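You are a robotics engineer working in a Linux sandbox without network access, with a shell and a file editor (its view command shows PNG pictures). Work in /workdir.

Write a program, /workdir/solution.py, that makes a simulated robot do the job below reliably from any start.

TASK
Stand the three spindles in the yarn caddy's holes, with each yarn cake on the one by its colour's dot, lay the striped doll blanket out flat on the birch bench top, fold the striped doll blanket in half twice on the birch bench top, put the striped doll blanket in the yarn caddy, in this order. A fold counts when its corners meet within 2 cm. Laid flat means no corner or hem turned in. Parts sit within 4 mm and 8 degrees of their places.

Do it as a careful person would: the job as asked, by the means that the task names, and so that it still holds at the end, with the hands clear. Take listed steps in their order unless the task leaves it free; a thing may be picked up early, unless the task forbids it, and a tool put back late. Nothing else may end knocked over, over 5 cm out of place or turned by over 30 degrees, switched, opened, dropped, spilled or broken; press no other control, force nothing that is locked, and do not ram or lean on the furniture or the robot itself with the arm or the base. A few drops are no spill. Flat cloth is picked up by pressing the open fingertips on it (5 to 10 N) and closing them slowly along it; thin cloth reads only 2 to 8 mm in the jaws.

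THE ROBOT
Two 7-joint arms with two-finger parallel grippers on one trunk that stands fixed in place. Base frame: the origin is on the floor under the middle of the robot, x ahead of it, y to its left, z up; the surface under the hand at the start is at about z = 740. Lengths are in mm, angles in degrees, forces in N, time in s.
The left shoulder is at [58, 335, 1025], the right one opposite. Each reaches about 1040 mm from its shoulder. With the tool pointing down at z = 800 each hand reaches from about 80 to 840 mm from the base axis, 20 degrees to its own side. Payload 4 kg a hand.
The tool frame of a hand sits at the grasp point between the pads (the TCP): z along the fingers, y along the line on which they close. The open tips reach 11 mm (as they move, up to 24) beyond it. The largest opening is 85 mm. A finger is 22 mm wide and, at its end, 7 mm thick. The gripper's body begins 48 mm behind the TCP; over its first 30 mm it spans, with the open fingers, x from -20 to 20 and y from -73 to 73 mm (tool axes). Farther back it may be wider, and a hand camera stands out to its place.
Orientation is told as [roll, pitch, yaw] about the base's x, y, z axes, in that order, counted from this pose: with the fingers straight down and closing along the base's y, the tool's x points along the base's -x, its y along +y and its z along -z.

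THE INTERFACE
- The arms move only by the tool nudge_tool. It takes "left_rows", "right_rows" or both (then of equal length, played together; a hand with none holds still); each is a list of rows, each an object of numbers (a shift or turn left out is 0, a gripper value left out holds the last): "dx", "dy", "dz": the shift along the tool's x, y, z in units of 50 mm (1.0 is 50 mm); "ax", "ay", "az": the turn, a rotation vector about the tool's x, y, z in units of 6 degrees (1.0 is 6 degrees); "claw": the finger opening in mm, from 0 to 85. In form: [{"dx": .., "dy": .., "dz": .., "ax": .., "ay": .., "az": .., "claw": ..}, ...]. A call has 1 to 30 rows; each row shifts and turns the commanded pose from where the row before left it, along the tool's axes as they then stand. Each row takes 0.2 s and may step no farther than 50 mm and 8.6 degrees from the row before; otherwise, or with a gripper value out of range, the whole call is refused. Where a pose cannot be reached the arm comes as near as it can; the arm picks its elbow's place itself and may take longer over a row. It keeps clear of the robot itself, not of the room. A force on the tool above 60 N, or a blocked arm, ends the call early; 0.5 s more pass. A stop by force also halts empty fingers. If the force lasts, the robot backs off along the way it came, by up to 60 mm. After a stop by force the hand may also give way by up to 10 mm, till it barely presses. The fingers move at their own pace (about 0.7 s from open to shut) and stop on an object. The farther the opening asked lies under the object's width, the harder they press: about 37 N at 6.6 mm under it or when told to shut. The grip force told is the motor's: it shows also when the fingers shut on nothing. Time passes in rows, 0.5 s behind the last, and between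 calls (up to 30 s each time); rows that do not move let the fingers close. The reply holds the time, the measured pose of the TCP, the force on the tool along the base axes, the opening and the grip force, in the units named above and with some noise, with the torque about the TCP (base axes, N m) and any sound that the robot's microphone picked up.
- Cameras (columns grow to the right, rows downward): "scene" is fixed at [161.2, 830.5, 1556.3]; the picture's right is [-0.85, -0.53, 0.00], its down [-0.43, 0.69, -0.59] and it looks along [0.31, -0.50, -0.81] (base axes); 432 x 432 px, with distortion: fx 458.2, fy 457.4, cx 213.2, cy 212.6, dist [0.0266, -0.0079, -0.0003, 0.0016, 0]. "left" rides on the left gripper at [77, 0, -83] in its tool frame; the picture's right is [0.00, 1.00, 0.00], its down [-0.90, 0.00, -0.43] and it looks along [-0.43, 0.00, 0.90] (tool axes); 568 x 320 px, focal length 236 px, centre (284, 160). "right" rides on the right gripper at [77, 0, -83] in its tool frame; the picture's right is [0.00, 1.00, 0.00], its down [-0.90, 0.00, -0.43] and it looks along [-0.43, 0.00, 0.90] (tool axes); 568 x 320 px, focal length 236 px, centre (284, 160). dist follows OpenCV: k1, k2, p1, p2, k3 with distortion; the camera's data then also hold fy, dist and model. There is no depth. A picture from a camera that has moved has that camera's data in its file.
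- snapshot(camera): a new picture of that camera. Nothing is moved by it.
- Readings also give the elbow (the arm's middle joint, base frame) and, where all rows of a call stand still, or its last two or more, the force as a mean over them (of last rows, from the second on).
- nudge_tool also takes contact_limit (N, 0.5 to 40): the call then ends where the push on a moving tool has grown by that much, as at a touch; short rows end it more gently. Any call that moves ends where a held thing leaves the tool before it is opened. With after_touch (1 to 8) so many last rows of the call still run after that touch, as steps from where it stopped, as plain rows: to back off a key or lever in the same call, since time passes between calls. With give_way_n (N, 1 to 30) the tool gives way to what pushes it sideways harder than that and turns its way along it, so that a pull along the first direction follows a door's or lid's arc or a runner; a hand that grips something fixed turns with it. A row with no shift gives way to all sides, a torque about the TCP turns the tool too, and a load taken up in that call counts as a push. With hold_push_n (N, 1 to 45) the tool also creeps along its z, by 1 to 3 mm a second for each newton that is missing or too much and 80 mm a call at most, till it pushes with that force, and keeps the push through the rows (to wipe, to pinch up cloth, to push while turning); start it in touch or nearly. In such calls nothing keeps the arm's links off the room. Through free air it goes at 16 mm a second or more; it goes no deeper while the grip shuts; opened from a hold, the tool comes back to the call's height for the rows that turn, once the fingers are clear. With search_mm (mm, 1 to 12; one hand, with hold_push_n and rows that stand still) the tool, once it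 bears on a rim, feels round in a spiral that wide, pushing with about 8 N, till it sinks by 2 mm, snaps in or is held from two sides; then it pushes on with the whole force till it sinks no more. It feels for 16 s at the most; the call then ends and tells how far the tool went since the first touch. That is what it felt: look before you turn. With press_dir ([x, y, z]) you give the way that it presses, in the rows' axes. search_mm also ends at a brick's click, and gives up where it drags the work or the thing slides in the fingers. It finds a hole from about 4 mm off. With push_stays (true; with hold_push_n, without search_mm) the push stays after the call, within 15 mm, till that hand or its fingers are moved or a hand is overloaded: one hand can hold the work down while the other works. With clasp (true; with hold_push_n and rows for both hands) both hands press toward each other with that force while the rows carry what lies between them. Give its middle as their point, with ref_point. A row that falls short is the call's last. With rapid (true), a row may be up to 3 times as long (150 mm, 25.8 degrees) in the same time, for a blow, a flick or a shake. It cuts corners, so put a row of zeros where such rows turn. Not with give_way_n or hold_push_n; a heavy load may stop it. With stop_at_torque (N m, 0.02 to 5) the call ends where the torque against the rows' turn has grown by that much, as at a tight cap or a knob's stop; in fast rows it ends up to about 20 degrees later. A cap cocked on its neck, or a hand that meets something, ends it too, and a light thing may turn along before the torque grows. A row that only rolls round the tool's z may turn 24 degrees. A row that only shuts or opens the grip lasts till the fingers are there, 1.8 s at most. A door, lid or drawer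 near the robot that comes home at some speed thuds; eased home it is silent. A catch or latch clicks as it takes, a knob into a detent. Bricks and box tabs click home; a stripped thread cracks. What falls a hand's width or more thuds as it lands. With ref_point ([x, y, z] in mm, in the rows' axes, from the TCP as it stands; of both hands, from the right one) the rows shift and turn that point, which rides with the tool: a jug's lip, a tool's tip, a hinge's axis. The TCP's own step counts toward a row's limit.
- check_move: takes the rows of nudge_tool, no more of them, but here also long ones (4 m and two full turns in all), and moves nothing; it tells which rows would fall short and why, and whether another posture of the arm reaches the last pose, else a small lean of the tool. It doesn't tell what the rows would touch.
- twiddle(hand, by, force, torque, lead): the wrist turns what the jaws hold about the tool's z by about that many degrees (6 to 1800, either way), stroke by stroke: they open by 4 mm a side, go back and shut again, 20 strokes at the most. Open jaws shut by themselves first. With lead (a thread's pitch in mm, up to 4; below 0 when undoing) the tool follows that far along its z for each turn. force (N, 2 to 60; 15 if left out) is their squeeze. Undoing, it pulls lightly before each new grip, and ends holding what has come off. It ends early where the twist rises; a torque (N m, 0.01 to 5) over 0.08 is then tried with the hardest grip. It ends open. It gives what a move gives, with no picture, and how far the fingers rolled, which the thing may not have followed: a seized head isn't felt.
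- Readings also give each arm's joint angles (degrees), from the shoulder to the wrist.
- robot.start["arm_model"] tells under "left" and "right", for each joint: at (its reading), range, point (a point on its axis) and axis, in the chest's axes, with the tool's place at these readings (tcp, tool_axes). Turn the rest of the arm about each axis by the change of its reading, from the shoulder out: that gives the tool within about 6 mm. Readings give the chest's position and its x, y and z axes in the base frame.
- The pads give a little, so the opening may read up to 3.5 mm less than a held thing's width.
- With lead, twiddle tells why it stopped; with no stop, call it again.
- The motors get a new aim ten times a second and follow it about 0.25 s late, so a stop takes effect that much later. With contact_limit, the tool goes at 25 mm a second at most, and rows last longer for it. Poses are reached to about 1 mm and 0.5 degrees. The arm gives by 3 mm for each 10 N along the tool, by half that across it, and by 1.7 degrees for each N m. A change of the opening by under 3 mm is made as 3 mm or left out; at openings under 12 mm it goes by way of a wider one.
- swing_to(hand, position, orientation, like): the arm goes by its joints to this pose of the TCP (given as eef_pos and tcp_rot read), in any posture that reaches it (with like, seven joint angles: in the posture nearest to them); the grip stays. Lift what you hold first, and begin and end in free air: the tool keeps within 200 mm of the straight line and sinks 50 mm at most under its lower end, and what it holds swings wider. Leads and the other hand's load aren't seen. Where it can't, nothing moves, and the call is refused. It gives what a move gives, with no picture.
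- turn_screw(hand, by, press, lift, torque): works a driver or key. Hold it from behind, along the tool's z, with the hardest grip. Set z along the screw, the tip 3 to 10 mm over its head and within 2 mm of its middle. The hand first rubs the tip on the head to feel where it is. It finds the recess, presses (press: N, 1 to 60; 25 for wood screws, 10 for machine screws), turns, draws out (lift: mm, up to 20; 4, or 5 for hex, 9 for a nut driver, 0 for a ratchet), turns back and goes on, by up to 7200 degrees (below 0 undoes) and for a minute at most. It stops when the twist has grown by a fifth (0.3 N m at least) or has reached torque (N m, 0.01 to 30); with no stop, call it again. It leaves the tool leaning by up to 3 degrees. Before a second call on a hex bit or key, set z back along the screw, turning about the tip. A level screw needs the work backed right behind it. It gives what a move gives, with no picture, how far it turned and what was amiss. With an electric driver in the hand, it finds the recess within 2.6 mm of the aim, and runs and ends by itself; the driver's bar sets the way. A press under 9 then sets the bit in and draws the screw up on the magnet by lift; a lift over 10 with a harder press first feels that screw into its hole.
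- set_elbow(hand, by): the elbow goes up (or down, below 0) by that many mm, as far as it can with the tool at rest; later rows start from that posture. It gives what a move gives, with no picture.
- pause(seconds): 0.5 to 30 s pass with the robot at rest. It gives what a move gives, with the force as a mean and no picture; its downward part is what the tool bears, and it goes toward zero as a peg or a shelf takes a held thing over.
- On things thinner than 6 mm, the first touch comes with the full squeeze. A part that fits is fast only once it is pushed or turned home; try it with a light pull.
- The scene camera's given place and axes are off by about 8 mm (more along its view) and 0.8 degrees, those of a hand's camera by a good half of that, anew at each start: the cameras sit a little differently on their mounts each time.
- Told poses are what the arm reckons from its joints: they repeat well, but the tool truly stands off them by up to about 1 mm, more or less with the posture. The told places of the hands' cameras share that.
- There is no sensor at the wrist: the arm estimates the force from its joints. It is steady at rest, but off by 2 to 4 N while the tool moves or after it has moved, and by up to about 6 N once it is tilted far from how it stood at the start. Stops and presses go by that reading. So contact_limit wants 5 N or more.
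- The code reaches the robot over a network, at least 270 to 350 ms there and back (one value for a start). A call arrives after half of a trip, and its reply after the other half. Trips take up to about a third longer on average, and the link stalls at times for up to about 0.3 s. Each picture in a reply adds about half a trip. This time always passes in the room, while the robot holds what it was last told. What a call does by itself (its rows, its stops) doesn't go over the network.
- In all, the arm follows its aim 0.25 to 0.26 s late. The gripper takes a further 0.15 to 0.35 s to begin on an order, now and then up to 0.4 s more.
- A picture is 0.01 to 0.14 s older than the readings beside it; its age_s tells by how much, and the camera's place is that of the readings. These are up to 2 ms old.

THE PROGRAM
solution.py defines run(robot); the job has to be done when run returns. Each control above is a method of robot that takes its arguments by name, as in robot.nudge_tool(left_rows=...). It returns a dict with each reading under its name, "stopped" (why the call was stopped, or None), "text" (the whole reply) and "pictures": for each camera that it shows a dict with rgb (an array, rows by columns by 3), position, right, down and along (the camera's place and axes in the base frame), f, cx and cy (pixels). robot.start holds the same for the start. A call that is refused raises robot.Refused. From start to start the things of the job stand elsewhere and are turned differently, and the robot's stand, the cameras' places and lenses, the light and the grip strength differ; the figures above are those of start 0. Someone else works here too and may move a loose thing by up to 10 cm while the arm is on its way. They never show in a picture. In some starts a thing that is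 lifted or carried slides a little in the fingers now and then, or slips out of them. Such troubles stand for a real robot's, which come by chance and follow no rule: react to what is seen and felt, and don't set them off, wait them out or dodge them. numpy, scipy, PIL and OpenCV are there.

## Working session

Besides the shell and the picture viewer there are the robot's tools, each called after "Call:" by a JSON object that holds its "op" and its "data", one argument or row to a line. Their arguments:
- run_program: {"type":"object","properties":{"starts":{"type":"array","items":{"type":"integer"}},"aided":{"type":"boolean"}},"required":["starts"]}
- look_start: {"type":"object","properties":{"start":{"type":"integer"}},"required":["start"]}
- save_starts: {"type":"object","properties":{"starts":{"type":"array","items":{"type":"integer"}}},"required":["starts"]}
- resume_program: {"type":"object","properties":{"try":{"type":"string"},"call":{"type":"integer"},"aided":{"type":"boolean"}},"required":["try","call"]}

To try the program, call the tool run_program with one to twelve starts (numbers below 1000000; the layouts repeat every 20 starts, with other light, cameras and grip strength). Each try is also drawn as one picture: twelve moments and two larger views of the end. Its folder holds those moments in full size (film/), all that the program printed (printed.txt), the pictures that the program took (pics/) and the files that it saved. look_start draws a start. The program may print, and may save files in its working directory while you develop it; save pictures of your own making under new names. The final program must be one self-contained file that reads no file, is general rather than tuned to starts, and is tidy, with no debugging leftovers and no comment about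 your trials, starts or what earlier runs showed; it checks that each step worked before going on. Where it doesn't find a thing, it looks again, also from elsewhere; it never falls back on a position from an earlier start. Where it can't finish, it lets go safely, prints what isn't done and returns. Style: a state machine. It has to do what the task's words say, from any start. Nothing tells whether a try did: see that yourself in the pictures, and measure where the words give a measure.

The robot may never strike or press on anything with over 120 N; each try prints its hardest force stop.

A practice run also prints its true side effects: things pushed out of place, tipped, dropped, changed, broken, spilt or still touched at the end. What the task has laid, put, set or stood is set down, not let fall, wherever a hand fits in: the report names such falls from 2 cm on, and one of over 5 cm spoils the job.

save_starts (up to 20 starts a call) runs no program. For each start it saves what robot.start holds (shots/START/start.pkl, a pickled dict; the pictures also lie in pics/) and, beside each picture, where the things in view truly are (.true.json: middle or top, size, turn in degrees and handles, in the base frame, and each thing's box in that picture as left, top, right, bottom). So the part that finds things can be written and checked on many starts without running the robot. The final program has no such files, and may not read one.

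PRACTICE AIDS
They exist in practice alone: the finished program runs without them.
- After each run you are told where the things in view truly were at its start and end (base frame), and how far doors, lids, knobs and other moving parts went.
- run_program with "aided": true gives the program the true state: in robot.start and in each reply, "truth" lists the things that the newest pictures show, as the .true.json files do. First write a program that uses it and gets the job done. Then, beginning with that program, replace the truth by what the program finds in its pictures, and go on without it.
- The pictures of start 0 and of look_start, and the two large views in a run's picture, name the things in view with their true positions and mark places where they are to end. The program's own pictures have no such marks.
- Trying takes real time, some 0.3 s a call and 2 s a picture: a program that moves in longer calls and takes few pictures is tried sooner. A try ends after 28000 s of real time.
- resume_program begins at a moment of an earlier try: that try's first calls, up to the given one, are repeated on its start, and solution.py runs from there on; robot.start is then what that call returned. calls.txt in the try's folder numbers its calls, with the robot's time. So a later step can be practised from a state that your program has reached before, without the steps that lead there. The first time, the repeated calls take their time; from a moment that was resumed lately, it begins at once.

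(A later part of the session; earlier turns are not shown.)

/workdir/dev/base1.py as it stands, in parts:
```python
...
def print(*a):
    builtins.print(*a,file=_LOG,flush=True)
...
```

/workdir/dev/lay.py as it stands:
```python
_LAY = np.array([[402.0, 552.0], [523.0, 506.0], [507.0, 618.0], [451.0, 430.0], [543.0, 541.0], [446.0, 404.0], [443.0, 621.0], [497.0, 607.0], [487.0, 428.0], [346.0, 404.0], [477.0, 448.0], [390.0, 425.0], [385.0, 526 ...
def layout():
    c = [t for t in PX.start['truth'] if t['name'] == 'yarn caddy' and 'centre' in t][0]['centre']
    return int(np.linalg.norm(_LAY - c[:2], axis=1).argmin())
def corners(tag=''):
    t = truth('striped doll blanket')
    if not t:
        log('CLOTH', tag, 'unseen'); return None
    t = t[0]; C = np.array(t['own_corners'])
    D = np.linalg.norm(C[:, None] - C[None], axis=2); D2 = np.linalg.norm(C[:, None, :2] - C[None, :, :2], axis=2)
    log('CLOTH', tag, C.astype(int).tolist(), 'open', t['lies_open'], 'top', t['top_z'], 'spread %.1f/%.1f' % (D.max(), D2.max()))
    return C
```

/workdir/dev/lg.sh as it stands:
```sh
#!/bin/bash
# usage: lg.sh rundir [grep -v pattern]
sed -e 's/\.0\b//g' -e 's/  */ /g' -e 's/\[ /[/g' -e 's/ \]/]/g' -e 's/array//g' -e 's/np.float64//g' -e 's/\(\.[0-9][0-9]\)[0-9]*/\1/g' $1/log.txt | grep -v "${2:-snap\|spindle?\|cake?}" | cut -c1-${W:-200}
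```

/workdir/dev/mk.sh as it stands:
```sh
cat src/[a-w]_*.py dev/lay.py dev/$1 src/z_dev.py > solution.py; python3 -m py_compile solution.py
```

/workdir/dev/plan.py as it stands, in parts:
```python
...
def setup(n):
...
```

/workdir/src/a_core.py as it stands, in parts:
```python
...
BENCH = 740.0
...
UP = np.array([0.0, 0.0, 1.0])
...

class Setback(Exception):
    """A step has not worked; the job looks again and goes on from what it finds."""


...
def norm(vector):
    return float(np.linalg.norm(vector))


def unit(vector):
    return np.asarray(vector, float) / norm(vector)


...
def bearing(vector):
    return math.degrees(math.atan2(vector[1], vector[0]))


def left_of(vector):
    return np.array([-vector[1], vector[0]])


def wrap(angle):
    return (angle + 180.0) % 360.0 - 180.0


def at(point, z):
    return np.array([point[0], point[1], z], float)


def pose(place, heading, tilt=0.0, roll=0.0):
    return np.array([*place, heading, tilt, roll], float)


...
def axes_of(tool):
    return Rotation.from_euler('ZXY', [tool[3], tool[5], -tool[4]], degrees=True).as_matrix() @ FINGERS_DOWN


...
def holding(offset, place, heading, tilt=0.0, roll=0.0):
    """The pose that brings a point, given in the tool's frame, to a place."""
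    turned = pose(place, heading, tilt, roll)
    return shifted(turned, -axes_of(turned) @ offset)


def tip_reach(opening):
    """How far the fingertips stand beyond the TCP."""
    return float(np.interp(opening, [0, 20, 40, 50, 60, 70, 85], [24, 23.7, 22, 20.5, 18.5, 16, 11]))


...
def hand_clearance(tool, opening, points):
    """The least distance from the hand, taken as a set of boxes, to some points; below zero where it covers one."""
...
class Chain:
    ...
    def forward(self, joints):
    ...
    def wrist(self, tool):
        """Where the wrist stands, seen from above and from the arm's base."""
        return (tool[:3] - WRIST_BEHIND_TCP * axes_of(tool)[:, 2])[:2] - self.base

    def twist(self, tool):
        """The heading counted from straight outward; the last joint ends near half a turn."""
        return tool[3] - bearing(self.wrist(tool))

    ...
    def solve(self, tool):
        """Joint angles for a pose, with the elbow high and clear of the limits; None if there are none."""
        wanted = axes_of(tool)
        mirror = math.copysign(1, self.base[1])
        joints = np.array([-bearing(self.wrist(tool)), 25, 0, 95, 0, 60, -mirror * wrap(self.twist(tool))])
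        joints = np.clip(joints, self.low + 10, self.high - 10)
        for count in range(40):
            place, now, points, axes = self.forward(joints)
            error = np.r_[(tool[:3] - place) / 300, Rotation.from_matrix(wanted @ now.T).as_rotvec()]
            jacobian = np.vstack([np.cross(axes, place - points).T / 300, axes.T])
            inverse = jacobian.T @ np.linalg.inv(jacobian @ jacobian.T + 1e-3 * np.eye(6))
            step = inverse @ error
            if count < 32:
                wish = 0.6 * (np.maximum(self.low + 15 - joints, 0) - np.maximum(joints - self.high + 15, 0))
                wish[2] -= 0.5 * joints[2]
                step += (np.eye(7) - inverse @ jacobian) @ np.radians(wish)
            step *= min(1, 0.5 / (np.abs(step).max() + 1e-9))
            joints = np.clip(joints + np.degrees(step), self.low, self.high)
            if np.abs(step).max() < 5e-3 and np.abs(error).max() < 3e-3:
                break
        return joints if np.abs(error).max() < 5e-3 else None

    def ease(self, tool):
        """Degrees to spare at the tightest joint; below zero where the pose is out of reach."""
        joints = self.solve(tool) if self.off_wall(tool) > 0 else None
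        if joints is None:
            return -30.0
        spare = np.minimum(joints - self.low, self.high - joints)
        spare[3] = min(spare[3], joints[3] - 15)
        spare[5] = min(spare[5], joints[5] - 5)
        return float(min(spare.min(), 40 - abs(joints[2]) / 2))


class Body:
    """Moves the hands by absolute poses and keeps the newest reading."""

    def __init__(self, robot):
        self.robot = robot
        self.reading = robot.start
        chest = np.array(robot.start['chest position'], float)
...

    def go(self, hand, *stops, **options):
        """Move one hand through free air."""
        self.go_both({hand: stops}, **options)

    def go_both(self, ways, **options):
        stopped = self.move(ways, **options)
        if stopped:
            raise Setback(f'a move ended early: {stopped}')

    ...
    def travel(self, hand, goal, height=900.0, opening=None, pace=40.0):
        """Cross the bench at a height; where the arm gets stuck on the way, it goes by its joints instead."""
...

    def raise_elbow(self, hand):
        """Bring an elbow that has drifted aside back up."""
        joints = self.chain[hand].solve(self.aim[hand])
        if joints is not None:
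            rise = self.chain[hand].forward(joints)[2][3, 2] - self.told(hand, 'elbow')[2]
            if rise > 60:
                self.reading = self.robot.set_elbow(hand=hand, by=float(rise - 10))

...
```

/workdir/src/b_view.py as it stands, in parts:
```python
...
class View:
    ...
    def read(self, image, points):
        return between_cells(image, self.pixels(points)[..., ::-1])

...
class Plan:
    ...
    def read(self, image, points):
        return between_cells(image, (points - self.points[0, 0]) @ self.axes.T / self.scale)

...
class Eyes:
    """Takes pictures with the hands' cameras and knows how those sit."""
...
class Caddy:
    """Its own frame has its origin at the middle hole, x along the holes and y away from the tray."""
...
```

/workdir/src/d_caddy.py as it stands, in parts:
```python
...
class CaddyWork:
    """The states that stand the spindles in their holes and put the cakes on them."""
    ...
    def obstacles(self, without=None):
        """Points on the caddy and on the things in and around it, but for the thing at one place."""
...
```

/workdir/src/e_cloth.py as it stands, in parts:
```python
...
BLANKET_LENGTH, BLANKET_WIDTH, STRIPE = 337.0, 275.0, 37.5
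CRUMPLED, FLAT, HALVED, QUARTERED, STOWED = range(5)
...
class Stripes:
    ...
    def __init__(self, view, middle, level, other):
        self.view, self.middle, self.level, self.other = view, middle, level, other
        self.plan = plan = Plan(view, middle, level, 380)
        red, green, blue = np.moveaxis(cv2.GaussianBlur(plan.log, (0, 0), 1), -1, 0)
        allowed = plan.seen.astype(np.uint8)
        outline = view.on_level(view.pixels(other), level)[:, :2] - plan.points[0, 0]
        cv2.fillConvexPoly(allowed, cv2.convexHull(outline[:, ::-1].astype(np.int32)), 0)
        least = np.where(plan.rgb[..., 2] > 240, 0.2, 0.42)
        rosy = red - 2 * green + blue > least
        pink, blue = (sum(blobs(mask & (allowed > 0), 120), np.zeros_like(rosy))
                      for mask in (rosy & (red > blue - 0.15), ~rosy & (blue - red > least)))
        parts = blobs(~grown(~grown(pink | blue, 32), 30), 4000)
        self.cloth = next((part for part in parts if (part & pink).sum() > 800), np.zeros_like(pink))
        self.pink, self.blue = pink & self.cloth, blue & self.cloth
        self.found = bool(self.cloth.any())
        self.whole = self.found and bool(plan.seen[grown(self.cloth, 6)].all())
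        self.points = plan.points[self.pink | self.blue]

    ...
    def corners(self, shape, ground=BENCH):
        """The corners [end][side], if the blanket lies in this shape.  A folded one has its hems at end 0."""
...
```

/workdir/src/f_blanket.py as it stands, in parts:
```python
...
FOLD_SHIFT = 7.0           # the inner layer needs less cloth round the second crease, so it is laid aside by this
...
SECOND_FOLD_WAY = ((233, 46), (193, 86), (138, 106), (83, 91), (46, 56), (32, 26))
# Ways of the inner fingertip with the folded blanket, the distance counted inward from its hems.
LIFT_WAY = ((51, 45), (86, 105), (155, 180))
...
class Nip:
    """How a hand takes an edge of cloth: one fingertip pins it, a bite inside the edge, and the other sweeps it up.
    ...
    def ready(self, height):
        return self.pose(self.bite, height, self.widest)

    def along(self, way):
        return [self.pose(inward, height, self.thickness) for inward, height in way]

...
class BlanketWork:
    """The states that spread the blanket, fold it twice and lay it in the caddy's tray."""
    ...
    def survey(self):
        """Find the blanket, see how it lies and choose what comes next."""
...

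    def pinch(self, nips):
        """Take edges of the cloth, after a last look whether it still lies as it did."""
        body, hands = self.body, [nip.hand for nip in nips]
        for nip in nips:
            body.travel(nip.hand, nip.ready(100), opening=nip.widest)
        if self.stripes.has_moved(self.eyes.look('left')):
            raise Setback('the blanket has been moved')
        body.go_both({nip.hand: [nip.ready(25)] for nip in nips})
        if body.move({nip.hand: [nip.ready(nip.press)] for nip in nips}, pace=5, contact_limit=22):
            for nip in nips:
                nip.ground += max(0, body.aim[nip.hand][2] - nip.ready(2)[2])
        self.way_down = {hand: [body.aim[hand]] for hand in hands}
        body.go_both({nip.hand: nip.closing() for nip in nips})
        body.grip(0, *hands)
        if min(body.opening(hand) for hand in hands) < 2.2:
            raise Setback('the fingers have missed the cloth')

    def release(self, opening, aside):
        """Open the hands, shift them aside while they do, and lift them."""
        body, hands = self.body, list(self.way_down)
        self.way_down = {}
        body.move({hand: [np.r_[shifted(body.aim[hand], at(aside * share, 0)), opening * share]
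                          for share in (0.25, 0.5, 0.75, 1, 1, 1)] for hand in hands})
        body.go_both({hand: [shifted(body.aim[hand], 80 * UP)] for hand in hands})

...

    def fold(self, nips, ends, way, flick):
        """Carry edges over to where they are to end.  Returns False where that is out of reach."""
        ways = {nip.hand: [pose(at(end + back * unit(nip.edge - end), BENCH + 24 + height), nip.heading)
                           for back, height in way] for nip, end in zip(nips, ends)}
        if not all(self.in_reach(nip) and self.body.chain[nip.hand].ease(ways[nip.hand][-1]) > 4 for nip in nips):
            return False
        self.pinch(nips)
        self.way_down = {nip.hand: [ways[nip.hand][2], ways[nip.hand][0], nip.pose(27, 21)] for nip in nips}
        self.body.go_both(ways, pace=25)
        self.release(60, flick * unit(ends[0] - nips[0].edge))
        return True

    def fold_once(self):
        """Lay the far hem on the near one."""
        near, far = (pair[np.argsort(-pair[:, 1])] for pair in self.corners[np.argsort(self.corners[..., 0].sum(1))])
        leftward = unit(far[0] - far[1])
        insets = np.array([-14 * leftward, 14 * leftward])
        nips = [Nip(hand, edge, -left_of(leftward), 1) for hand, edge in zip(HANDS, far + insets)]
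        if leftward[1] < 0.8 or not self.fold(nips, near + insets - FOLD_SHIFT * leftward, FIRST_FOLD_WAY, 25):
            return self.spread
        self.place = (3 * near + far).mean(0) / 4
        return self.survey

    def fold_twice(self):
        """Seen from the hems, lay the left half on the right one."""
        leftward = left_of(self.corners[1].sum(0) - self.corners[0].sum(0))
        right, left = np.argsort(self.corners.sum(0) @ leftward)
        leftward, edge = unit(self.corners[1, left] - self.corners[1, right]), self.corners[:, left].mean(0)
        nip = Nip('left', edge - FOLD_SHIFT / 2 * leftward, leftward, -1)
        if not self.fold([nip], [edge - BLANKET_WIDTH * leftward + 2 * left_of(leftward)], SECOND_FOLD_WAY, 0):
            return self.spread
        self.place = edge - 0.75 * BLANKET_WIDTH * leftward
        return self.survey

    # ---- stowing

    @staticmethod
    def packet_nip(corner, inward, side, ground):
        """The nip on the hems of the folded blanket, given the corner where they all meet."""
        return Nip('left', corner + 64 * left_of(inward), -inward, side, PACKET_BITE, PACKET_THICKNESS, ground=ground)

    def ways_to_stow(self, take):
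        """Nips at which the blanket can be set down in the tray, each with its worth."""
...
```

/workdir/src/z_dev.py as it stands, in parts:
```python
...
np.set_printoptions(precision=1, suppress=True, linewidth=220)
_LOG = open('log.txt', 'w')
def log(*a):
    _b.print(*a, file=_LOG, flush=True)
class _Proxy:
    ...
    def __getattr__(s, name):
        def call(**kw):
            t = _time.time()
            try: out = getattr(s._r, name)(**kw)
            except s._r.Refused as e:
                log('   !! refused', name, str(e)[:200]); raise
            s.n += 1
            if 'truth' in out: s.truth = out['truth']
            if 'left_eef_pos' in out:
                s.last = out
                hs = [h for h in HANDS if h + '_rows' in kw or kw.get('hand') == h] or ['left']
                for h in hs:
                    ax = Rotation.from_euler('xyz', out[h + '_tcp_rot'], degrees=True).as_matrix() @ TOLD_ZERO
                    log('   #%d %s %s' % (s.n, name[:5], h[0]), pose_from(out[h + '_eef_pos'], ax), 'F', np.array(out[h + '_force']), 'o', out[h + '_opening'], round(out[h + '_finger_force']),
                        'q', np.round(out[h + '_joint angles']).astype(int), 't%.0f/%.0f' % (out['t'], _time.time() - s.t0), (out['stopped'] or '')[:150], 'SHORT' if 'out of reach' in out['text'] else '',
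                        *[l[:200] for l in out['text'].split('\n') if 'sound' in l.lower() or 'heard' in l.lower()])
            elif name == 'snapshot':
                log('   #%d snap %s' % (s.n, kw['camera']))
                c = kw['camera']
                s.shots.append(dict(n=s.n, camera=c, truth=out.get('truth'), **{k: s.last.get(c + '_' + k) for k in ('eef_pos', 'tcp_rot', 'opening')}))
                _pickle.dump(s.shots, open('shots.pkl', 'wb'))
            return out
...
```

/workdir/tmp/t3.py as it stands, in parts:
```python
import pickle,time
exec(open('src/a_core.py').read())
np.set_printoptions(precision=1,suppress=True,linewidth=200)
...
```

View /workdir/tmp/m.png

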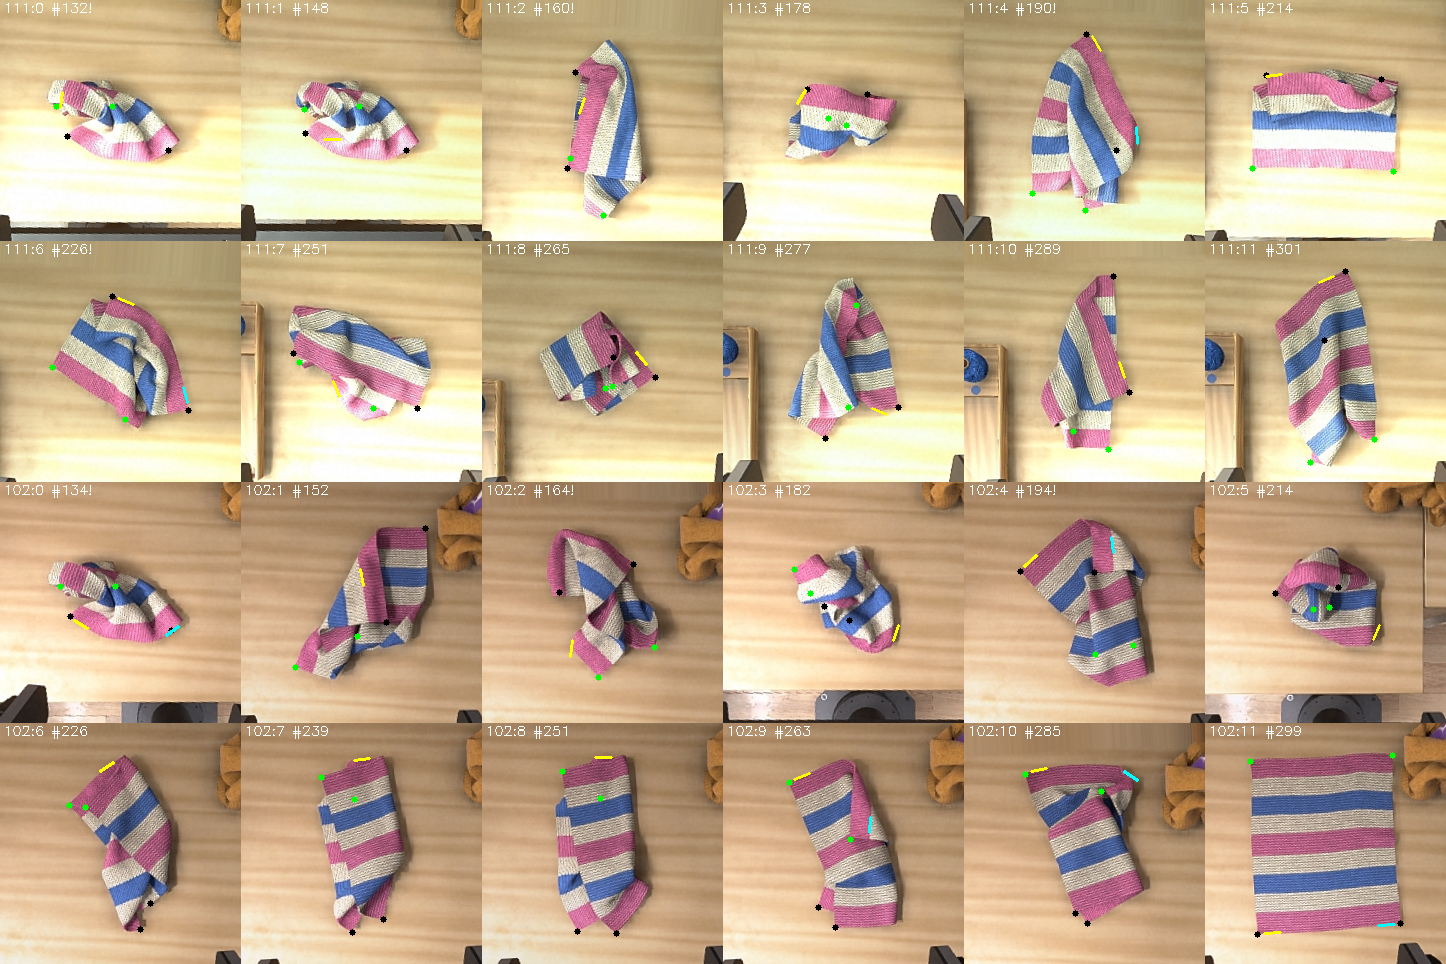

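```bash
cd /workdir; cat > dev/ed.py <<'E'
def sub(f,a,b,n=1):
    f={'A':'src/a_core.py','B':'src/b_view.py','C':'src/c_parts.py','D':'src/d_caddy.py','E':'src/e_cloth.py','F':'src/f_blanket.py','G':'src/g_job.py'}.get(f,f)
    s=open(f).read(); assert s.count(a)>=1,(f,a); open(f,'w').write(s.replace(a,b) if n==0 else s.replace(a,b,n))
def cut(f,a,b,new):
    f={'A':'src/a_core.py','B':'src/b_view.py','C':'src/c_parts.py','D':'src/d_caddy.py','E':'src/e_cloth.py','F':'src/f_blanket.py','G':'src/g_job.py'}.get(f,f)
    s=open(f).read(); i=s.index(a); j=s.index(b,i) if b else len(s); open(f,'w').write(s[:i]+new+s[j:])
E
python3 - <<'E'
exec(open('dev/ed.py').read())
sub('A','''

class Setback(''','''# A hand as a set of balls: place in the tool's frame, and radius.
HAND_BALLS = np.array([(0, 0, -260, 46), (0, 0, -210, 46), (0, 0, -160, 46), (50, 0, -142, 36), (-8, 0, -105, 46),
                       (72, 0, -95, 28), (0, 45, -60, 25), (0, -45, -60, 25), (0, 0, -55, 28), (0, 0, 0, 20)], float)


class Setback(''')
sub('A','''        return float(min(spare.min(), 40 - abs(joints[2]) / 2))
''','''        return float(min(spare.min(), 40 - abs(joints[2]) / 2))

    def balls(self, tool):
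        """The arm in a pose that it reaches, as a set of balls: place and radius."""
        points = self.forward(self.solve(tool))[2]
        links = np.vstack([np.linspace(points[1], points[3], 9), np.linspace(points[3], points[5], 8)])
        return np.vstack([np.c_[links, np.full(len(links), 52.0)],
                          np.c_[tool[:3] + HAND_BALLS[:, :3] @ axes_of(tool).T, HAND_BALLS[:, 3]]])
''')
sub('A','''    def go(self, hand, *stops''','''    def can_follow(self, ways):
        """Whether the hands can go through lists of poses together, clear of their joints' ends and of each other."""
        for hand, way in ways.items():
            twists = np.array([self.chain[hand].twist(stop) for stop in way])
            twists = wrap(twists[0]) + np.r_[0, np.cumsum(wrap(np.diff(twists)))]
            if abs(twists).max() > 168 or any(self.chain[hand].ease(stop) < 4 for stop in way):
                return False
        for stops in zip(*ways.values()) if len(ways) > 1 else ():
            one, other = (self.chain[hand].balls(stop) for hand, stop in zip(ways, stops))
            if (np.linalg.norm(one[:, None, :3] - other[:, :3], axis=-1) - one[:, 3:] - other[:, 3]).min() < 15:
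                return False
        return True

    def go(self, hand, *stops''')
sub('E','''        least = np.where(plan.rgb[..., 2] > 240, 0.2, 0.42)
        rosy = red - 2 * green + blue > least
''','''        least = np.where(plan.rgb[..., 2] > 240, 0.2, 0.42)
        rosy = red - 2 * green + blue > np.interp(plan.rgb[..., 0], [225, 250], [0.42, 0.16])
''')
cut('F','    def fold(self, nips','    def fold_once','''    def fold(self, nips, ends, way, flick):
        """Carry edges over to where they are to end.  Returns False where that is out of reach."""
        ways = {nip.hand: [nip.carrying(at(end + back * unit(nip.edge - end), BENCH + height), nip.heading)
                           for back, height in way] for nip, end in zip(nips, ends)}
        if not self.can_carry(nips, ways):
            return False
        self.pinch(nips)
        self.way_down = {nip.hand: [ways[nip.hand][2], ways[nip.hand][0], nip.pose(27, 21)] for nip in nips}
        self.body.go_both(ways, pace=25)
        self.release(60, flick * unit(ends[0] - nips[0].edge))
        return True

''')
cut('F','    def fold_twice','    # ---- stowing','''    def fold_twice(self):
        """Seen from the hems, lay the left half on the right one."""
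        inward = unit(self.corners[1].sum(0) - self.corners[0].sum(0))
        right, left = np.argsort(self.corners.sum(0) @ left_of(inward))
        leftward = unit(self.corners[1, left] - self.corners[1, right])
        near, far = self.corners[:, left] + [14 * inward, -14 * inward] - FOLD_SHIFT / 2 * leftward
        nips = [Nip('left', far, leftward, -1, tilt=-6), Nip('right', near, leftward, 1, tilt=-6)]
        ends = [nip.edge - BLANKET_WIDTH * leftward for nip in nips]
        if not self.fold(nips, ends, SECOND_FOLD_WAY, SECOND_FLICK):
            return self.spread
        self.place = (near + far) / 2 - 0.75 * BLANKET_WIDTH * leftward
        return self.survey

''')
sub('F','''    def along(self, way):''','''    def carrying(self, tips, heading):
        """The pose with the shut fingertips at a place."""
        return holding(tip_reach(0) * UP, tips, heading, self.tilt)

    def along(self, way):''')
sub('F','''    def pinch(self, nips):''','''    def can_carry(self, nips, ways):
        """Whether the hands can take the cloth by these nips and go on along these ways."""
        points = self.caddy_work.obstacles()
        return (all(hand_clearance(nip.ready(0), nip.widest, points) > 3 for nip in nips) and self.body.can_follow(
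            {nip.hand: [nip.ready(100), nip.ready(0), *ways[nip.hand]] for nip in nips}))

    def pinch(self, nips):''')
sub('F',"# Ways of the inner fingertip","SECOND_FLICK = 0\n# Ways of the inner fingertip")
E
grep -n 'SHAPE\|^caddy\|STATE fold\|STATE stow' runs/026_start110/log.txt | head; W=150 dev/lg.sh runs/026_start110 'spindle?\|cake?' | sed -n '/#157 /,/#170 /p'; cat dev/r5.py; cat tmp/src_old1/../r4.py 2>/dev/null | head -20
```

```text
15:caddy [565.4 369.2] -132.0 mount [-0.3  3.8  6.9  0.2  0.2  0.1] miss 0.10 offset [0.6 0.2 0. ]
338:SHAPE 1 [[677, -107], [695, 162], [344, -83], [361, 192]]
339:STATE fold_once
365:SHAPE 2 [[344, -90], [360, 191], [509, -96], [529, 182]]
366:STATE fold_twice
997:SHAPE 1 [[689, -79], [683, 193], [351, -88], [346, 188]]
 #157 nudge r [329.3 -332. 1080.2 -0.1 -0.1 0.1] F [1.8 -0.3 -0.8] o 85 0 q [26 -7 24 106 3 80 -3] t352/612 
 #158 nudge l [309.1 64.6 1127. -10. 25.1 0.2] F [-1.1 0.9 -0.7] o 85.3 0 q [114 -10 43 103 30 73 -68] t358/618 
 #159 snap left
survey [437.3 47.4] True [281]
CLOTH [[344, -83, 743], [361, 194, 745], [357, 189, 751], [343, -90, 754]] open 0.52 top 754 spread 284.7/284.6
 shape 2 across [164.4 169. 171.] along [281.1 278.4 283.1] cut [1.8 3.3 2.7 2.] filled 0.85
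SHAPE 2 [[344, -90], [360, 191], [509, -96], [529, 182]]
STATE fold_twice
 #160 nudge l [441.9 169.9 860.5 -4.3 0.1 0.] F [-2. -0.4 0.2] o 42.5 0 q [53 33 45 110 -30 50 11] t362/624 
 #161 snap left
 moved? 21562 23299 0
 #162 nudge l [441.9 170. 786.2 -4.3 -0. 0.1] F [-1.4 -0.7 -0.5] o 42.5 0 q [48 40 37 113 -38 39 17] t364/627 
 #163 nudge l [442.8 168.6 766.3 -4.5 0.2 -0.5] F [-3.1 -1.8 10.6] o 43.2 2 q [45 42 34 114 -40 36 20] t366/631 
 #164 nudge l [442.2 153.4 769. -4.3 0.1 -0.2] F [-4.1 1.7 12.3] o 8.3 40 q [48 43 35 112 -41 38 17] t369/644 
 #165 nudge l [442.2 153.4 769. -4.3 0.1 -0.2] F [-4.2 1.7 12.2] o 8.3 40 q [48 43 35 112 -41 38 17] t370/649 
 #166 nudge l [423.8 -55.3 788.8 -4.4 0.1 0.] F [-0.1 -1.1 1.4] o 7.2 34 q [69 51 39 89 -37 54 -13] t374/668 
 #167 nudge l [423.4 -55.4 789. -4.4 0.1 0.] F [0.5 -1.7 0.6] o 60.5 0 q [69 51 39 89 -37 54 -13] t377/680 
 #168 nudge l [424. -54.6 867.6 -4.4 0.1 0.] F [-0.4 -0.2 0.3] o 60.5 0 q [71 45 44 85 -33 63 -16] t379/685 
STATE survey
 #169 nudge l [301.8 -15.7 1127. -1.4 25.1 0.] F [-2.7 0.2 -1.] o 85.3 0 q [131 12 73 92 11 72 -60] t382/688 
 #170 snap left
def run(robot):
    body = Body(robot); eyes = Eyes(body); work = CaddyWork(body, eyes); bw = BlanketWork(body, eyes, work)
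    L = layout(); k = [1, 3, 5, 8, 9, 10, 11, 13, 14, 17, 18, 19].index(L)
    body.park('right'); work.find()
    state = bw.survey; n = 0
    while state != bw.stow and n < 14:
        log('STATE', state.__name__); n += 1
        try: state = state()
        except Setback as e:
            log('SETBACK', e); bw.let_go(); state = bw.survey
    if state != bw.stow: return
    C0 = corners('first'); order = np.argsort(C0[:, 2]); c = bw.corners
    global PACKET_LEAN
    for j in range(2):
        kind = ['base', 'reverse', 'high', 'inward', 'bite38', 'lean35'][k % 6]
        C = corners('before')
        end = int(np.argmin(np.linalg.norm(c.mean(1) - C[:, :2].mean(0), axis=1)))
        side = int(np.argmin(np.linalg.norm(c[end] - C[:, :2].mean(0), axis=1)))
        k0 = c[end, side]; u = unit(c[end, 1 - side] - k0); n = unit(c[1 - end, side] - k0)
        U = norm(c[end, 1 - side] - k0); N = norm(c[1 - end, side] - k0)
        def rel(tag, C):
            R = np.c_[(C[order, :2] - k0) @ np.array([u, n]).T, C[order, 2] - 740]
            D = np.linalg.norm(R[:, None] - R[None], axis=2); D2 = np.linalg.norm(R[:, None, :2] - R[None, :, :2], axis=2)
            log('REL', kind, tag, R.round().astype(int).tolist(), '%.1f/%.1f' % (D.max(), D2.max()))
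        rel('before', C)
        try:
            bite, length = (38 if kind == 'bite38' else 46), 170
            if kind == 'lean35': PACKET_LEAN = 35.0
            nip = Nip('left', k0 + 64 * u, -n, 1, bite, 15.0 if kind == 'lean35' else PACKET_THICKNESS)
            bw.pinch([nip]); log('OPEN', body.opening('left'), body.told('left', 'finger_force'), body.told('left', 'force')); rel('pinched', corners('pinched'))
            def held(*sz): return [nip.pose(s, z, 12) for s, z in sz]
            body.go('left', *held((bite + 5, 45), (bite + 40, 105), (length - 15, length + 10)), pace=25); rel('carried', corners('carried')); PX.snapshot(camera='scene')
            log('OPEN', body.opening('left'))
            last = {'reverse': [(bite - 4, 8), (bite, 2)], 'high': [(bite - 10, 18)], 'inward': [(bite - 15, 26), (bite, 4)]}.get(kind, [(bite - 10, 6)])
            body.go('left', *held((length - 15, length - bite + 20), (length - 45, length - bite - 5), (bite + 15, 45), *last), pace=25)
            bw.way_down = {}; eyes.look('left'); rel('down', corners('down'))
            if kind == 'reverse':
                body.go('left', *[np.r_[nip.pose(bite, 2, o), o] for o in (20, 26, 32, 38, 44, 50, 56, 56, 56)], nip.pose(bite, 110, 56))
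            else:
                body.grip(50, 'left')
                body.go('left', *held((bite - 30, 31 + last[-1][1] - 6), (bite - 30, 110)), pace=25)
        except Setback as e:
            log('SETBACK', e); bw.let_go()
        bw.stripes = bw.look(bw.place, 400); bw.stripes.rough = None; bw.stripes.corners(QUARTERED); rel('after', corners('after'))
        c = bw.stripes.rough
        if c is None: break
        bw.place = c.mean((0, 1))
```

```bash
cd /workdir; cat > dev/r7.py <<'E'
def resumed(robot, origin, angle, mount, offset, shape, place):
    body = Body(robot); eyes = Eyes(body); cw = CaddyWork(body, eyes); bw = BlanketWork(body, eyes, cw)
    cw.caddy = Caddy(origin, angle, ('pink', 'cream', 'blue')); cw.spindle_in = [True] * 3; cw.cake_on = [True] * 3
    eyes.mount['left'] = np.array(mount); eyes.offset = np.array(offset); bw.shape = shape; bw.place = np.array(place, float)
    return body, eyes, cw, bw
def stack(tag):
    C = corners(tag); C = C[np.argsort(C[:, 2])]; log('STACK', tag, (C[1:] - C[0]).astype(int).tolist())
def run(robot):
    body, eyes, cw, bw = resumed(robot, [565.4, 369.2], -132.0, [-0.3, 3.8, 6.9, 0.2, 0.2, 0.1], [0.6, 0.2, 0], FLAT, [437, 47])
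    state = bw.survey(); log(state)
    state()
    bw.survey(); stack('end')
E
sh dev/mk.sh r7.py
```

```text
(no output)
```

Call:
{"op": "resume_program", "data": {
  "try": "026_start110",
  "call": 158,
  "aided": true
}}

```text
start 110: the program ran to its end; ended at 370 s after 5 calls; force stops 0; side effects: none; picture: runs/031_start110/film.png
truly, at the start (base frame, mm): caddy spindle middle [451.0, 552.0, 752.0], turned -132.0 degrees; yarn cake middle [481.0, 445.0, 766.0], turned 48.0 degrees; caddy spindle middle [411.0, 507.0, 752.0], turned -132.0 degrees; yarn cake middle [427.0, 385.0, 766.0], turned 48.0 degrees; caddy spindle middle [371.0, 462.0, 752.0], turned -132.0 degrees; yarn cake middle [534.0, 505.0, 766.0], turned 48.0 degrees; striped doll blanket middle [447.0, 21.0, 765.0], its own corners [[462.0, 2.0, 743.0], [462.0, 110.0, 743.0], [402.0, 86.0, 758.0], [377.0, -106.0, 743.0]], 26% lying open; birch bench top top [635.0, 305.0, 740.0], turned -90.0 degrees; yarn caddy top [444.0, 478.0, 746.0], turned -132.0 degrees; yarn caddy middle [477.0, 448.0, 756.0], turned -132.0 degrees
truly, at the end (base frame, mm): caddy spindle middle [618.0, 429.0, 793.0], turned -9.0 degrees; yarn cake middle [618.0, 429.0, 790.0], turned 49.0 degrees; caddy spindle middle [565.0, 370.0, 793.0], turned -10.0 degrees; yarn cake middle [566.0, 370.0, 790.0], turned 48.0 degrees; caddy spindle middle [511.0, 310.0, 793.0], turned -9.0 degrees; yarn cake middle [511.0, 310.0, 790.0], turned 18.0 degrees; striped doll blanket middle [431.0, 48.0, 746.0], its own corners [[344.0, -83.0, 743.0], [361.0, 194.0, 745.0], [357.0, 189.0, 751.0], [343.0, -90.0, 754.0]], 52% lying open; birch bench top top [635.0, 305.0, 740.0], turned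 -90.0 degrees; yarn caddy top [444.0, 477.0, 746.0], turned -132.0 degrees; yarn caddy middle [477.0, 448.0, 756.0], turned -132.0 degrees; orange jumper middle [663.0, -287.0, 769.0], its own corners (two of the hem, then the upper outer ends) [[769.0, -294.0, 744.0], [565.0, -357.0, 743.0], [609.0, -298.0, 743.0], [660.0, -236.0, 743.0]], the middle of its top edge [694.0, -341.0, 741.0], 17% lying open
~~~~~~~^^^^^^^^^^^^^^^^^^^^^^^^^^^^^^^^^^^^^^^^^^^
  File "solution.py", line 1457, in fold
    self.pinch(nips)
    ~~~~~~~~~~^^^^^^
  File "solution.py", line 1358, in pinch
    body.travel(nip.hand, nip.ready(100), opening=nip.widest)
    ~~~~~~~~~~~^^^^^^^^^^^^^^^^^^^^^^^^^^^^^^^^^^^^^^^^^^^^^^
  File "solution.py", line 309, in travel
    self.swing(hand, at_height(goal, max(goal[2], height + 60)))
    ~~~~~~~~~~^^^^^^^^^^^^^^^^^^^^^^^^^^^^^^^^^^^^^^^^^^^^^^^^^^
  File "solution.py", line 318, in swing
    raise Setback('a pose is out of reach')
<run_path>.Setback: a pose is out of reach
```

```bash
cd /workdir; W=150 dev/lg.sh $(ls -d runs/* | tail -1)
```

```text
 #1 nudge l [312.7 62. 1128.7 -9.5 25.1 0.2] F [-2. 0.4 -0.7] o 85.3 0 q [114 -9 44 102 29 73 -67] t359/1 
survey [437. 47.5] True [280]
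CLOTH [[344, -83, 743], [361, 194, 745], [357, 189, 751], [343, -90, 754]] open 0.52 top 754 spread 284.7/284.6
 shape 2 across [164.5 168.8 170.9] along [281.1 278.4 282.8] cut [1.6 2.4 2.9 1.6] filled 0.85
SHAPE 2 [[344, -90], [360, 191], [509, -96], [529, 181]]
<bound method BlanketWork.fold_twice of <<run_path>.BlanketWork object at 0x7f99995f5010>>
 #3 nudge l [515.5 164.2 862.4 -4.1 -5.8 -0.2] F [-0.1 -0.6 0.2] o 42.5 0 q [43 43 42 89 -31 66 11] t364/7 
 #4 nudge r [426.2 13.4 943.5 132.7 -4.9 0.2] F [1. -0.4 0.3] o 42.1 0 q [46 31 0 84 5 66 85] t368/13 SHORT
 #5 nudge r [426.7 13.3 960.3 132.5 -4.8 0.1] F [1.5 -0.2 -1.1] o 42.1 0 q [46 30 0 82 5 68 85] t369/14 
Traceback (most recent call last):
 File "solution.py", line 1642, in run
 try: _run(PX)
 ~~~~^^^^
 File "solution.py", line 1600, in run
 state()
 ~~~~~^^
 File "solution.py", line 1482, in fold_twice
 if not self.fold(nips, ends, SECOND_FOLD_WAY, SECOND_FLICK):
 ~~~~~~~~~^^^^^^^^^^^^^^^^^^^^^^^^^^^^^^^^^^^^^^^^^^^
 File "solution.py", line 1457, in fold
 self.pinch(nips)
 ~~~~~~~~~~^^^^^^
 File "solution.py", line 1358, in pinch
 body.travel(nip.hand, nip.ready(100), opening=nip.widest)
 ~~~~~~~~~~~^^^^^^^^^^^^^^^^^^^^^^^^^^^^^^^^^^^^^^^^^^^^^^
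 File "solution.py", line 309, in travel
 self.swing(hand, at_height(goal, max(goal[2], height + 60)))
 ~~~~~~~~~~^^^^^^^^^^^^^^^^^^^^^^^^^^^^^^^^^^^^^^^^^^^^^^^^^^
 File "solution.py", line 318, in swing
 raise Setback('a pose is out of reach')
<run_path>.Setback: a pose is out of reach
```

```bash
cd /workdir; python3 - <<'E'
exec(open('dev/ed.py').read())
sub('src/z_dev.py',"'SHORT' if 'out of reach' in out['text'] else ''","'SHORT ' + ' '.join(l[:260] for l in out['text'].split('\\n') if 'out of reach' in l) if 'out of reach' in out['text'] else ''")
sub('src/z_dev.py',"'q', np.round(out[h + '_joint angles']).astype(int),","'q', np.round(out[h + '_joint angles']).astype(int), *(['E', np.round(out[h + '_elbow']).astype(int)] if ELBOW else []),")
sub('src/z_dev.py',"_LOG = open","ELBOW = True\n_LOG = open")
sub('A','''    def raise_elbow(self, hand):
        """Bring an elbow that has drifted aside back up."""''','''    def raise_elbow(self, hand, play=60.0):
        """Bring an elbow that has drifted aside back up."""''')
sub('A',"""            if rise > 60:
                self.reading = self.robot.set_elbow(hand=hand, by=float(rise - 10))""","""            if rise > play:
                self.reading = self.robot.set_elbow(hand=hand, by=float(rise))""")
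sub('F','''            body.travel(nip.hand, nip.ready(100), opening=nip.widest)
''','''            body.travel(nip.hand, nip.ready(100), opening=nip.widest)
            body.raise_elbow(nip.hand, 8)
''')
E
sh dev/mk.sh r7.py
```

```text
(no output)
```

Call:
{"op": "resume_program", "data": {
  "try": "026_start110",
  "call": 158
}}

```text
start 110: the program ran to its end; ended at 374 s after 6 calls; force stops 0; side effects: none; picture: runs/032_start110/film.png
truly, at the start (base frame, mm): caddy spindle middle [451.0, 552.0, 752.0], turned -132.0 degrees; yarn cake middle [481.0, 445.0, 766.0], turned 48.0 degrees; caddy spindle middle [411.0, 507.0, 752.0], turned -132.0 degrees; yarn cake middle [427.0, 385.0, 766.0], turned 48.0 degrees; caddy spindle middle [371.0, 462.0, 752.0], turned -132.0 degrees; yarn cake middle [534.0, 505.0, 766.0], turned 48.0 degrees; striped doll blanket middle [447.0, 21.0, 765.0], its own corners [[462.0, 2.0, 743.0], [462.0, 110.0, 743.0], [402.0, 86.0, 758.0], [377.0, -106.0, 743.0]], 26% lying open; birch bench top top [635.0, 305.0, 740.0], turned -90.0 degrees; yarn caddy top [444.0, 478.0, 746.0], turned -132.0 degrees; yarn caddy middle [477.0, 448.0, 756.0], turned -132.0 degrees
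truly, at the end (base frame, mm): caddy spindle middle [618.0, 429.0, 793.0], turned -9.0 degrees; yarn cake middle [618.0, 429.0, 790.0], turned 49.0 degrees; caddy spindle middle [565.0, 370.0, 793.0], turned -10.0 degrees; yarn cake middle [566.0, 370.0, 790.0], turned 48.0 degrees; caddy spindle middle [511.0, 310.0, 793.0], turned -9.0 degrees; yarn cake middle [511.0, 310.0, 790.0], turned 18.0 degrees; striped doll blanket middle [431.0, 48.0, 746.0], its own corners [[344.0, -83.0, 743.0], [361.0, 194.0, 745.0], [357.0, 189.0, 751.0], [343.0, -90.0, 754.0]], 52% lying open; birch bench top top [635.0, 305.0, 740.0], turned -90.0 degrees; yarn caddy top [444.0, 477.0, 746.0], turned -132.0 degrees; yarn caddy middle [477.0, 448.0, 756.0], turned -132.0 degrees
~~~~~~~^^^^^^^^^^^^^^^^^^^^^^^^^^^^^^^^^^^^^^^^^^^
  File "solution.py", line 1458, in fold
    self.pinch(nips)
    ~~~~~~~~~~^^^^^^
  File "solution.py", line 1358, in pinch
    body.travel(nip.hand, nip.ready(100), opening=nip.widest)
    ~~~~~~~~~~~^^^^^^^^^^^^^^^^^^^^^^^^^^^^^^^^^^^^^^^^^^^^^^
  File "solution.py", line 309, in travel
    self.swing(hand, at_height(goal, max(goal[2], height + 60)))
    ~~~~~~~~~~^^^^^^^^^^^^^^^^^^^^^^^^^^^^^^^^^^^^^^^^^^^^^^^^^^
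  File "solution.py", line 318, in swing
    raise Setback('a pose is out of reach')
<run_path>.Setback: a pose is out of reach
```

```bash
cd /workdir; W=330 dev/lg.sh $(ls -d runs/* | tail -1) 'snap\|File\|\^^'
```

```text
 #1 nudge l [312.7 62. 1128.8 -9.5 25.1 0.2] F [-2. 0.4 -1.] o 85.3 0 q [114 -9 44 102 29 73 -67] E [91 381 1441] t359/1 
survey [437.5 46.5] True [280]
CLOTH unseen
 shape 2 across [164.8 168.9 171.] along [281.1 278.4 282.7] cut [1.8 3. 2.3 1.1] filled 0.86
SHAPE 2 [[344, -90], [360, 191], [509, -96], [529, 181]]
<bound method BlanketWork.fold_twice of <<run_path>.BlanketWork object at 0x7f1322b99010>>
 #3 nudge l [516.2 164.1 862.1 -4.2 -5.9 -0.1] F [-1. -0.8 -0.4] o 42.5 0 q [43 43 41 89 -30 66 10] E [278 137 1329] t364/6 
 #4 set_e l [515.9 164.2 862.5 -4.1 -5.9 -0.1] F [-1.1 -1.4 0.9] o 42.5 0 q [32 39 22 88 -17 62 -1] E [290 192 1349] t365/8 
 #5 nudge r [415. 63.6 929.3 146.5 -5.3 -0.1] F [-0.2 -0.4 0.5] o 42.1 0 q [49 35 -4 80 8 65 91] E [224 -152 1369] t370/12 SHORT right hand out of reach, approached as far as the arm can: row 21 (row 21: the arm would meet the other arm; short by 28 mm and 7 degrees)
 #6 nudge r [414.9 63.7 960.3 146.3 -5.2 -0.1] F [-0.7 0.3 -0.5] o 42.1 0 q [20 50 -68 75 50 86 62] E [362 -233 1301] t374/15 
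Traceback (most recent call last):
<run_path>.Setback: a pose is out of reach
```

```bash
cd /workdir; python3 - <<'E'
exec(open('dev/ed.py').read())
sub('F',"nips = [Nip('left', far, leftward, -1, tilt=-6), Nip('right', near, leftward, 1, tilt=-6)]","nips = [Nip('right', near, leftward, 1, tilt=-10), Nip('left', far, leftward, -1, tilt=-6)]")
E
cat > tmp/t.py <<'E'
exec(open('/workdir/dev/plan.py').read().split("if __name__")[0])
body,w,S,K,T=setup(0)
def gap(L,R):
    one,other=body.chain['left'].balls(L),body.chain['right'].balls(R)
    g=(np.linalg.norm(one[:, None, :3] - other[:, :3], axis=-1) - one[:, 3:] - other[:, 3]); return round(g.min()),np.unravel_index(g.argmin(),g.shape)
print(gap(pose([516,164,862],-4,-6),pose([415,64,929],146,-5)),gap(pose([516,164,862],-4,-6),pose([407,90,920],153,-5)))
for y in (120,170,240):
  for tn,tf in ((-6,-6),(-10,-6),(-10,0),(-15,0)):
    print(y,tn,tf,[gap(pose([490,y,z],0,tf),pose([350,y,z],180,tn))[0] for z in (765,865)])
print(body.chain['left'].solve(pose([516,164,862],-4,-6)))
E
python3 tmp/t.py; sh dev/mk.sh r7.py
```

```text
(29, (np.int64(13), np.int64(16))) (14, (np.int64(13), np.int64(16)))
120 -6 -6 [54, 38]
120 -10 -6 [61, 55]
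120 -10 0 [50, 40]Traceback (most recent call last):
  File "/workdir/tmp/t.py", line 9, in <module>
    print(y,tn,tf,[gap(pose([490,y,z],0,tf),pose([350,y,z],180,tn))[0] for z in (765,865)])
                   ~~~^^^^^^^^^^^^^^^^^^^^^^^^^^^^^^^^^^^^^^^^^^^^^
  File "/workdir/tmp/t.py", line 4, in gap
    one,other=body.chain['left'].balls(L),body.chain['right'].balls(R)
                                          ~~~~~~~~~~~~~~~~~~~~~~~~~^^^
  File "<string>", line 195, in balls
  File "<string>", line 141, in forward
TypeError: unsupported operand type(s) for -: 'NoneType' and 'float'
```

Call:
{"op": "resume_program", "data": {
  "try": "026_start110",
  "call": 158,
  "aided": true
}}

```text
start 110: the program ran to its end; ended at 365 s after 4 calls; force stops 0; side effects: none; picture: runs/033_start110/film.png
truly, at the start (base frame, mm): caddy spindle middle [451.0, 552.0, 752.0], turned -132.0 degrees; yarn cake middle [481.0, 445.0, 766.0], turned 48.0 degrees; caddy spindle middle [411.0, 507.0, 752.0], turned -132.0 degrees; yarn cake middle [427.0, 385.0, 766.0], turned 48.0 degrees; caddy spindle middle [371.0, 462.0, 752.0], turned -132.0 degrees; yarn cake middle [534.0, 505.0, 766.0], turned 48.0 degrees; striped doll blanket middle [447.0, 21.0, 765.0], its own corners [[462.0, 2.0, 743.0], [462.0, 110.0, 743.0], [402.0, 86.0, 758.0], [377.0, -106.0, 743.0]], 26% lying open; birch bench top top [635.0, 305.0, 740.0], turned -90.0 degrees; yarn caddy top [444.0, 478.0, 746.0], turned -132.0 degrees; yarn caddy middle [477.0, 448.0, 756.0], turned -132.0 degrees
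truly, at the end (base frame, mm): caddy spindle middle [618.0, 429.0, 793.0], turned -9.0 degrees; yarn cake middle [618.0, 429.0, 790.0], turned 49.0 degrees; caddy spindle middle [565.0, 370.0, 793.0], turned -10.0 degrees; yarn cake middle [566.0, 370.0, 790.0], turned 48.0 degrees; caddy spindle middle [511.0, 310.0, 793.0], turned -9.0 degrees; yarn cake middle [511.0, 310.0, 790.0], turned 18.0 degrees; striped doll blanket middle [431.0, 48.0, 746.0], its own corners [[344.0, -83.0, 743.0], [361.0, 194.0, 745.0], [357.0, 189.0, 751.0], [343.0, -90.0, 754.0]], 52% lying open; birch bench top top [635.0, 305.0, 740.0], turned -90.0 degrees; yarn caddy top [444.0, 477.0, 746.0], turned -132.0 degrees; orange jumper middle [663.0, -287.0, 769.0], its own corners (two of the hem, then the upper outer ends) [[769.0, -294.0, 744.0], [565.0, -357.0, 743.0], [609.0, -298.0, 743.0], [660.0, -236.0, 743.0]], the middle of its top edge [694.0, -341.0, 741.0], 17% lying open
~~~~~~~^^^^^^^^^^^^^^^^^^^^^^^^^^^^^^^^^^^^^^^^^^^
  File "solution.py", line 1458, in fold
    self.pinch(nips)
    ~~~~~~~~~~^^^^^^
  File "solution.py", line 1358, in pinch
    body.travel(nip.hand, nip.ready(100), opening=nip.widest)
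    ~~~~~~~~~~~^^^^^^^^^^^^^^^^^^^^^^^^^^^^^^^^^^^^^^^^^^^^^^
  File "solution.py", line 309, in travel
    self.swing(hand, at_height(goal, max(goal[2], height + 60)))
    ~~~~~~~~~~^^^^^^^^^^^^^^^^^^^^^^^^^^^^^^^^^^^^^^^^^^^^^^^^^^
  File "solution.py", line 318, in swing
    raise Setback('a pose is out of reach')
<run_path>.Setback: a pose is out of reach
```

```bash
cd /workdir; W=300 dev/lg.sh $(ls -d runs/* | tail -1) 'snap\|File\|\^^' | tail -n +6
```

```text
<bound method BlanketWork.fold_twice of <<run_path>.BlanketWork object at 0x7ff0fabf1010>>
 #3 nudge r [424. -18.8 950.4 125.6 -7.2 0.2] F [-0.7 0. -0.7] o 42.1 0 q [46 29 2 87 7 66 78] E [203 -188 1394] t364/8 SHORT right hand out of reach, approached as far as the arm can: row 18 (row 18: the arm would meet the other arm; short by 22 mm and 6 degrees)
 #4 nudge r [423.9 -19.4 960.7 125.4 -7.1 0.1] F [0.9 0.6 -0.4] o 42.1 0 q [46 28 2 86 7 67 78] E [200 -192 1397] t365/9 
Traceback (most recent call last):
<run_path>.Setback: a pose is out of reach
```

```bash
cd /workdir; python3 - <<'E'
exec(open('dev/ed.py').read())
sub('A',"joints = np.array([-bearing(self.wrist(tool)), 25,","joints = np.array([-mirror * bearing(self.wrist(tool)), 25,")
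sub('A',"by=float(rise))","by=float(rise + 10))")
E
cat > tmp/t.py <<'E'
exec(open('/workdir/dev/plan.py').read().split("if __name__")[0])
body,w,S,K,T=setup(0)
def gap(L,R):
    e=body.chain['left'].ease(L),body.chain['right'].ease(R)
    if min(e)==-30: return '(  X  %3d %3d)'%e
    one,other=body.chain['left'].balls(L),body.chain['right'].balls(R)
    g=(np.linalg.norm(one[:, None, :3] - other[:, :3], axis=-1) - one[:, 3:] - other[:, 3]); return '(g%3d %3d %3d)'%(g.min(),*e)
for near in ('right','left'):
  for tn,tf in ((-6,-6),(-10,-6),(-6,-10),(0,-10)):
    s=''
    for y,z in ((270,765),(240,765),(240,865),(170,765),(170,865),(100,880),(-20,790),(-90,790),(-90,865),(-160,790)):
        N=pose([350,y,z],180,tn); F=pose([490,y,z],0,tf)
        s+=gap(*((F,N) if near=='right' else (N,F)))
    print(near,'%3d %3d'%(tn,tf),s)
E
python3 tmp/t.py; grep -h '   lane' runs/026*/log.txt | awk '{print $2}' | sort -n | uniq -c | tr '\n' ' '
```

```text
right  -6  -6 (g 51  35  39)(g 54  36  39)(g 33  39  39)(g 54  38  39)(g 36  39  39)(g 35  39  39)(g 54  39  21)(g 54  39  15)(g 46  39  25)(g 54  31   9)
right -10  -6 (g 40  35  39)(g 49  36  39)(g 33  39  39)(g 61  38  37)(g 52  39  39)(g 51  39  39)(g 61  39  18)(g 61  39  11)(g 61  39  22)(g 61  31   4)
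right  -6 -10 (g 45  39  39)(g 54  39  39)(g 37  39  39)(g 61  39  39)(g 42  39  39)(g 41  39  39)(g 61  39  21)(g 61  39  15)(g 57  37  25)(g 61  24   9)
right   0 -10 (g 49  39  34)(g 49  39  39)(g 18  39  38)(g 49  39  39)(g 20  39  39)(g 20  39  39)(g 41  39  28)(g 41  39  22)(g 32  37  30)(g 41  24  18)
left  -6  -6 (  X   -2 -30)(g 54  -1  -9)(  X   12 -30)(g 54   3  29)(g 50  17  22)(g 45  25  39)(g 54  25  39)(g 54  33  39)(g 39  39  39)(g 54  39  39)
left -10  -6 (  X  -10 -30)(g 61  -8  -9)(  X    8 -30)(g 61  -2  29)(g 61  14  22)(g 61  22  39)(g 61  22  39)(g 61  30  39)(g 56  39  39)(g 61  38  39)
left  -6 -10 (  X   -2 -30)(  X   -1 -30)(  X   12 -30)(g 61   3  22)(g 61  17  14)(g 56  25  34)(g 61  25  39)(g 61  33  39)(g 46  39  39)(g 61  39  39)
left   0 -10 (  X    8 -30)(  X    9 -30)(  X   12 -30)(g 42  12  22)(g 38  22  14)(g 31  30  34)(g 41  31  39)(g 41  38  39)(g 24  39  39)(g 42  39  39)
      1 35.0      26 50.0       2 55.0      12 60.0       2 70.0       1 75.0       4 80.0       2 85.0       1 90.0       1 95.0       1 105.0       3 110.0      13 115.0       1 120.0      11 125.0      32 130.0       1 135.0 
```

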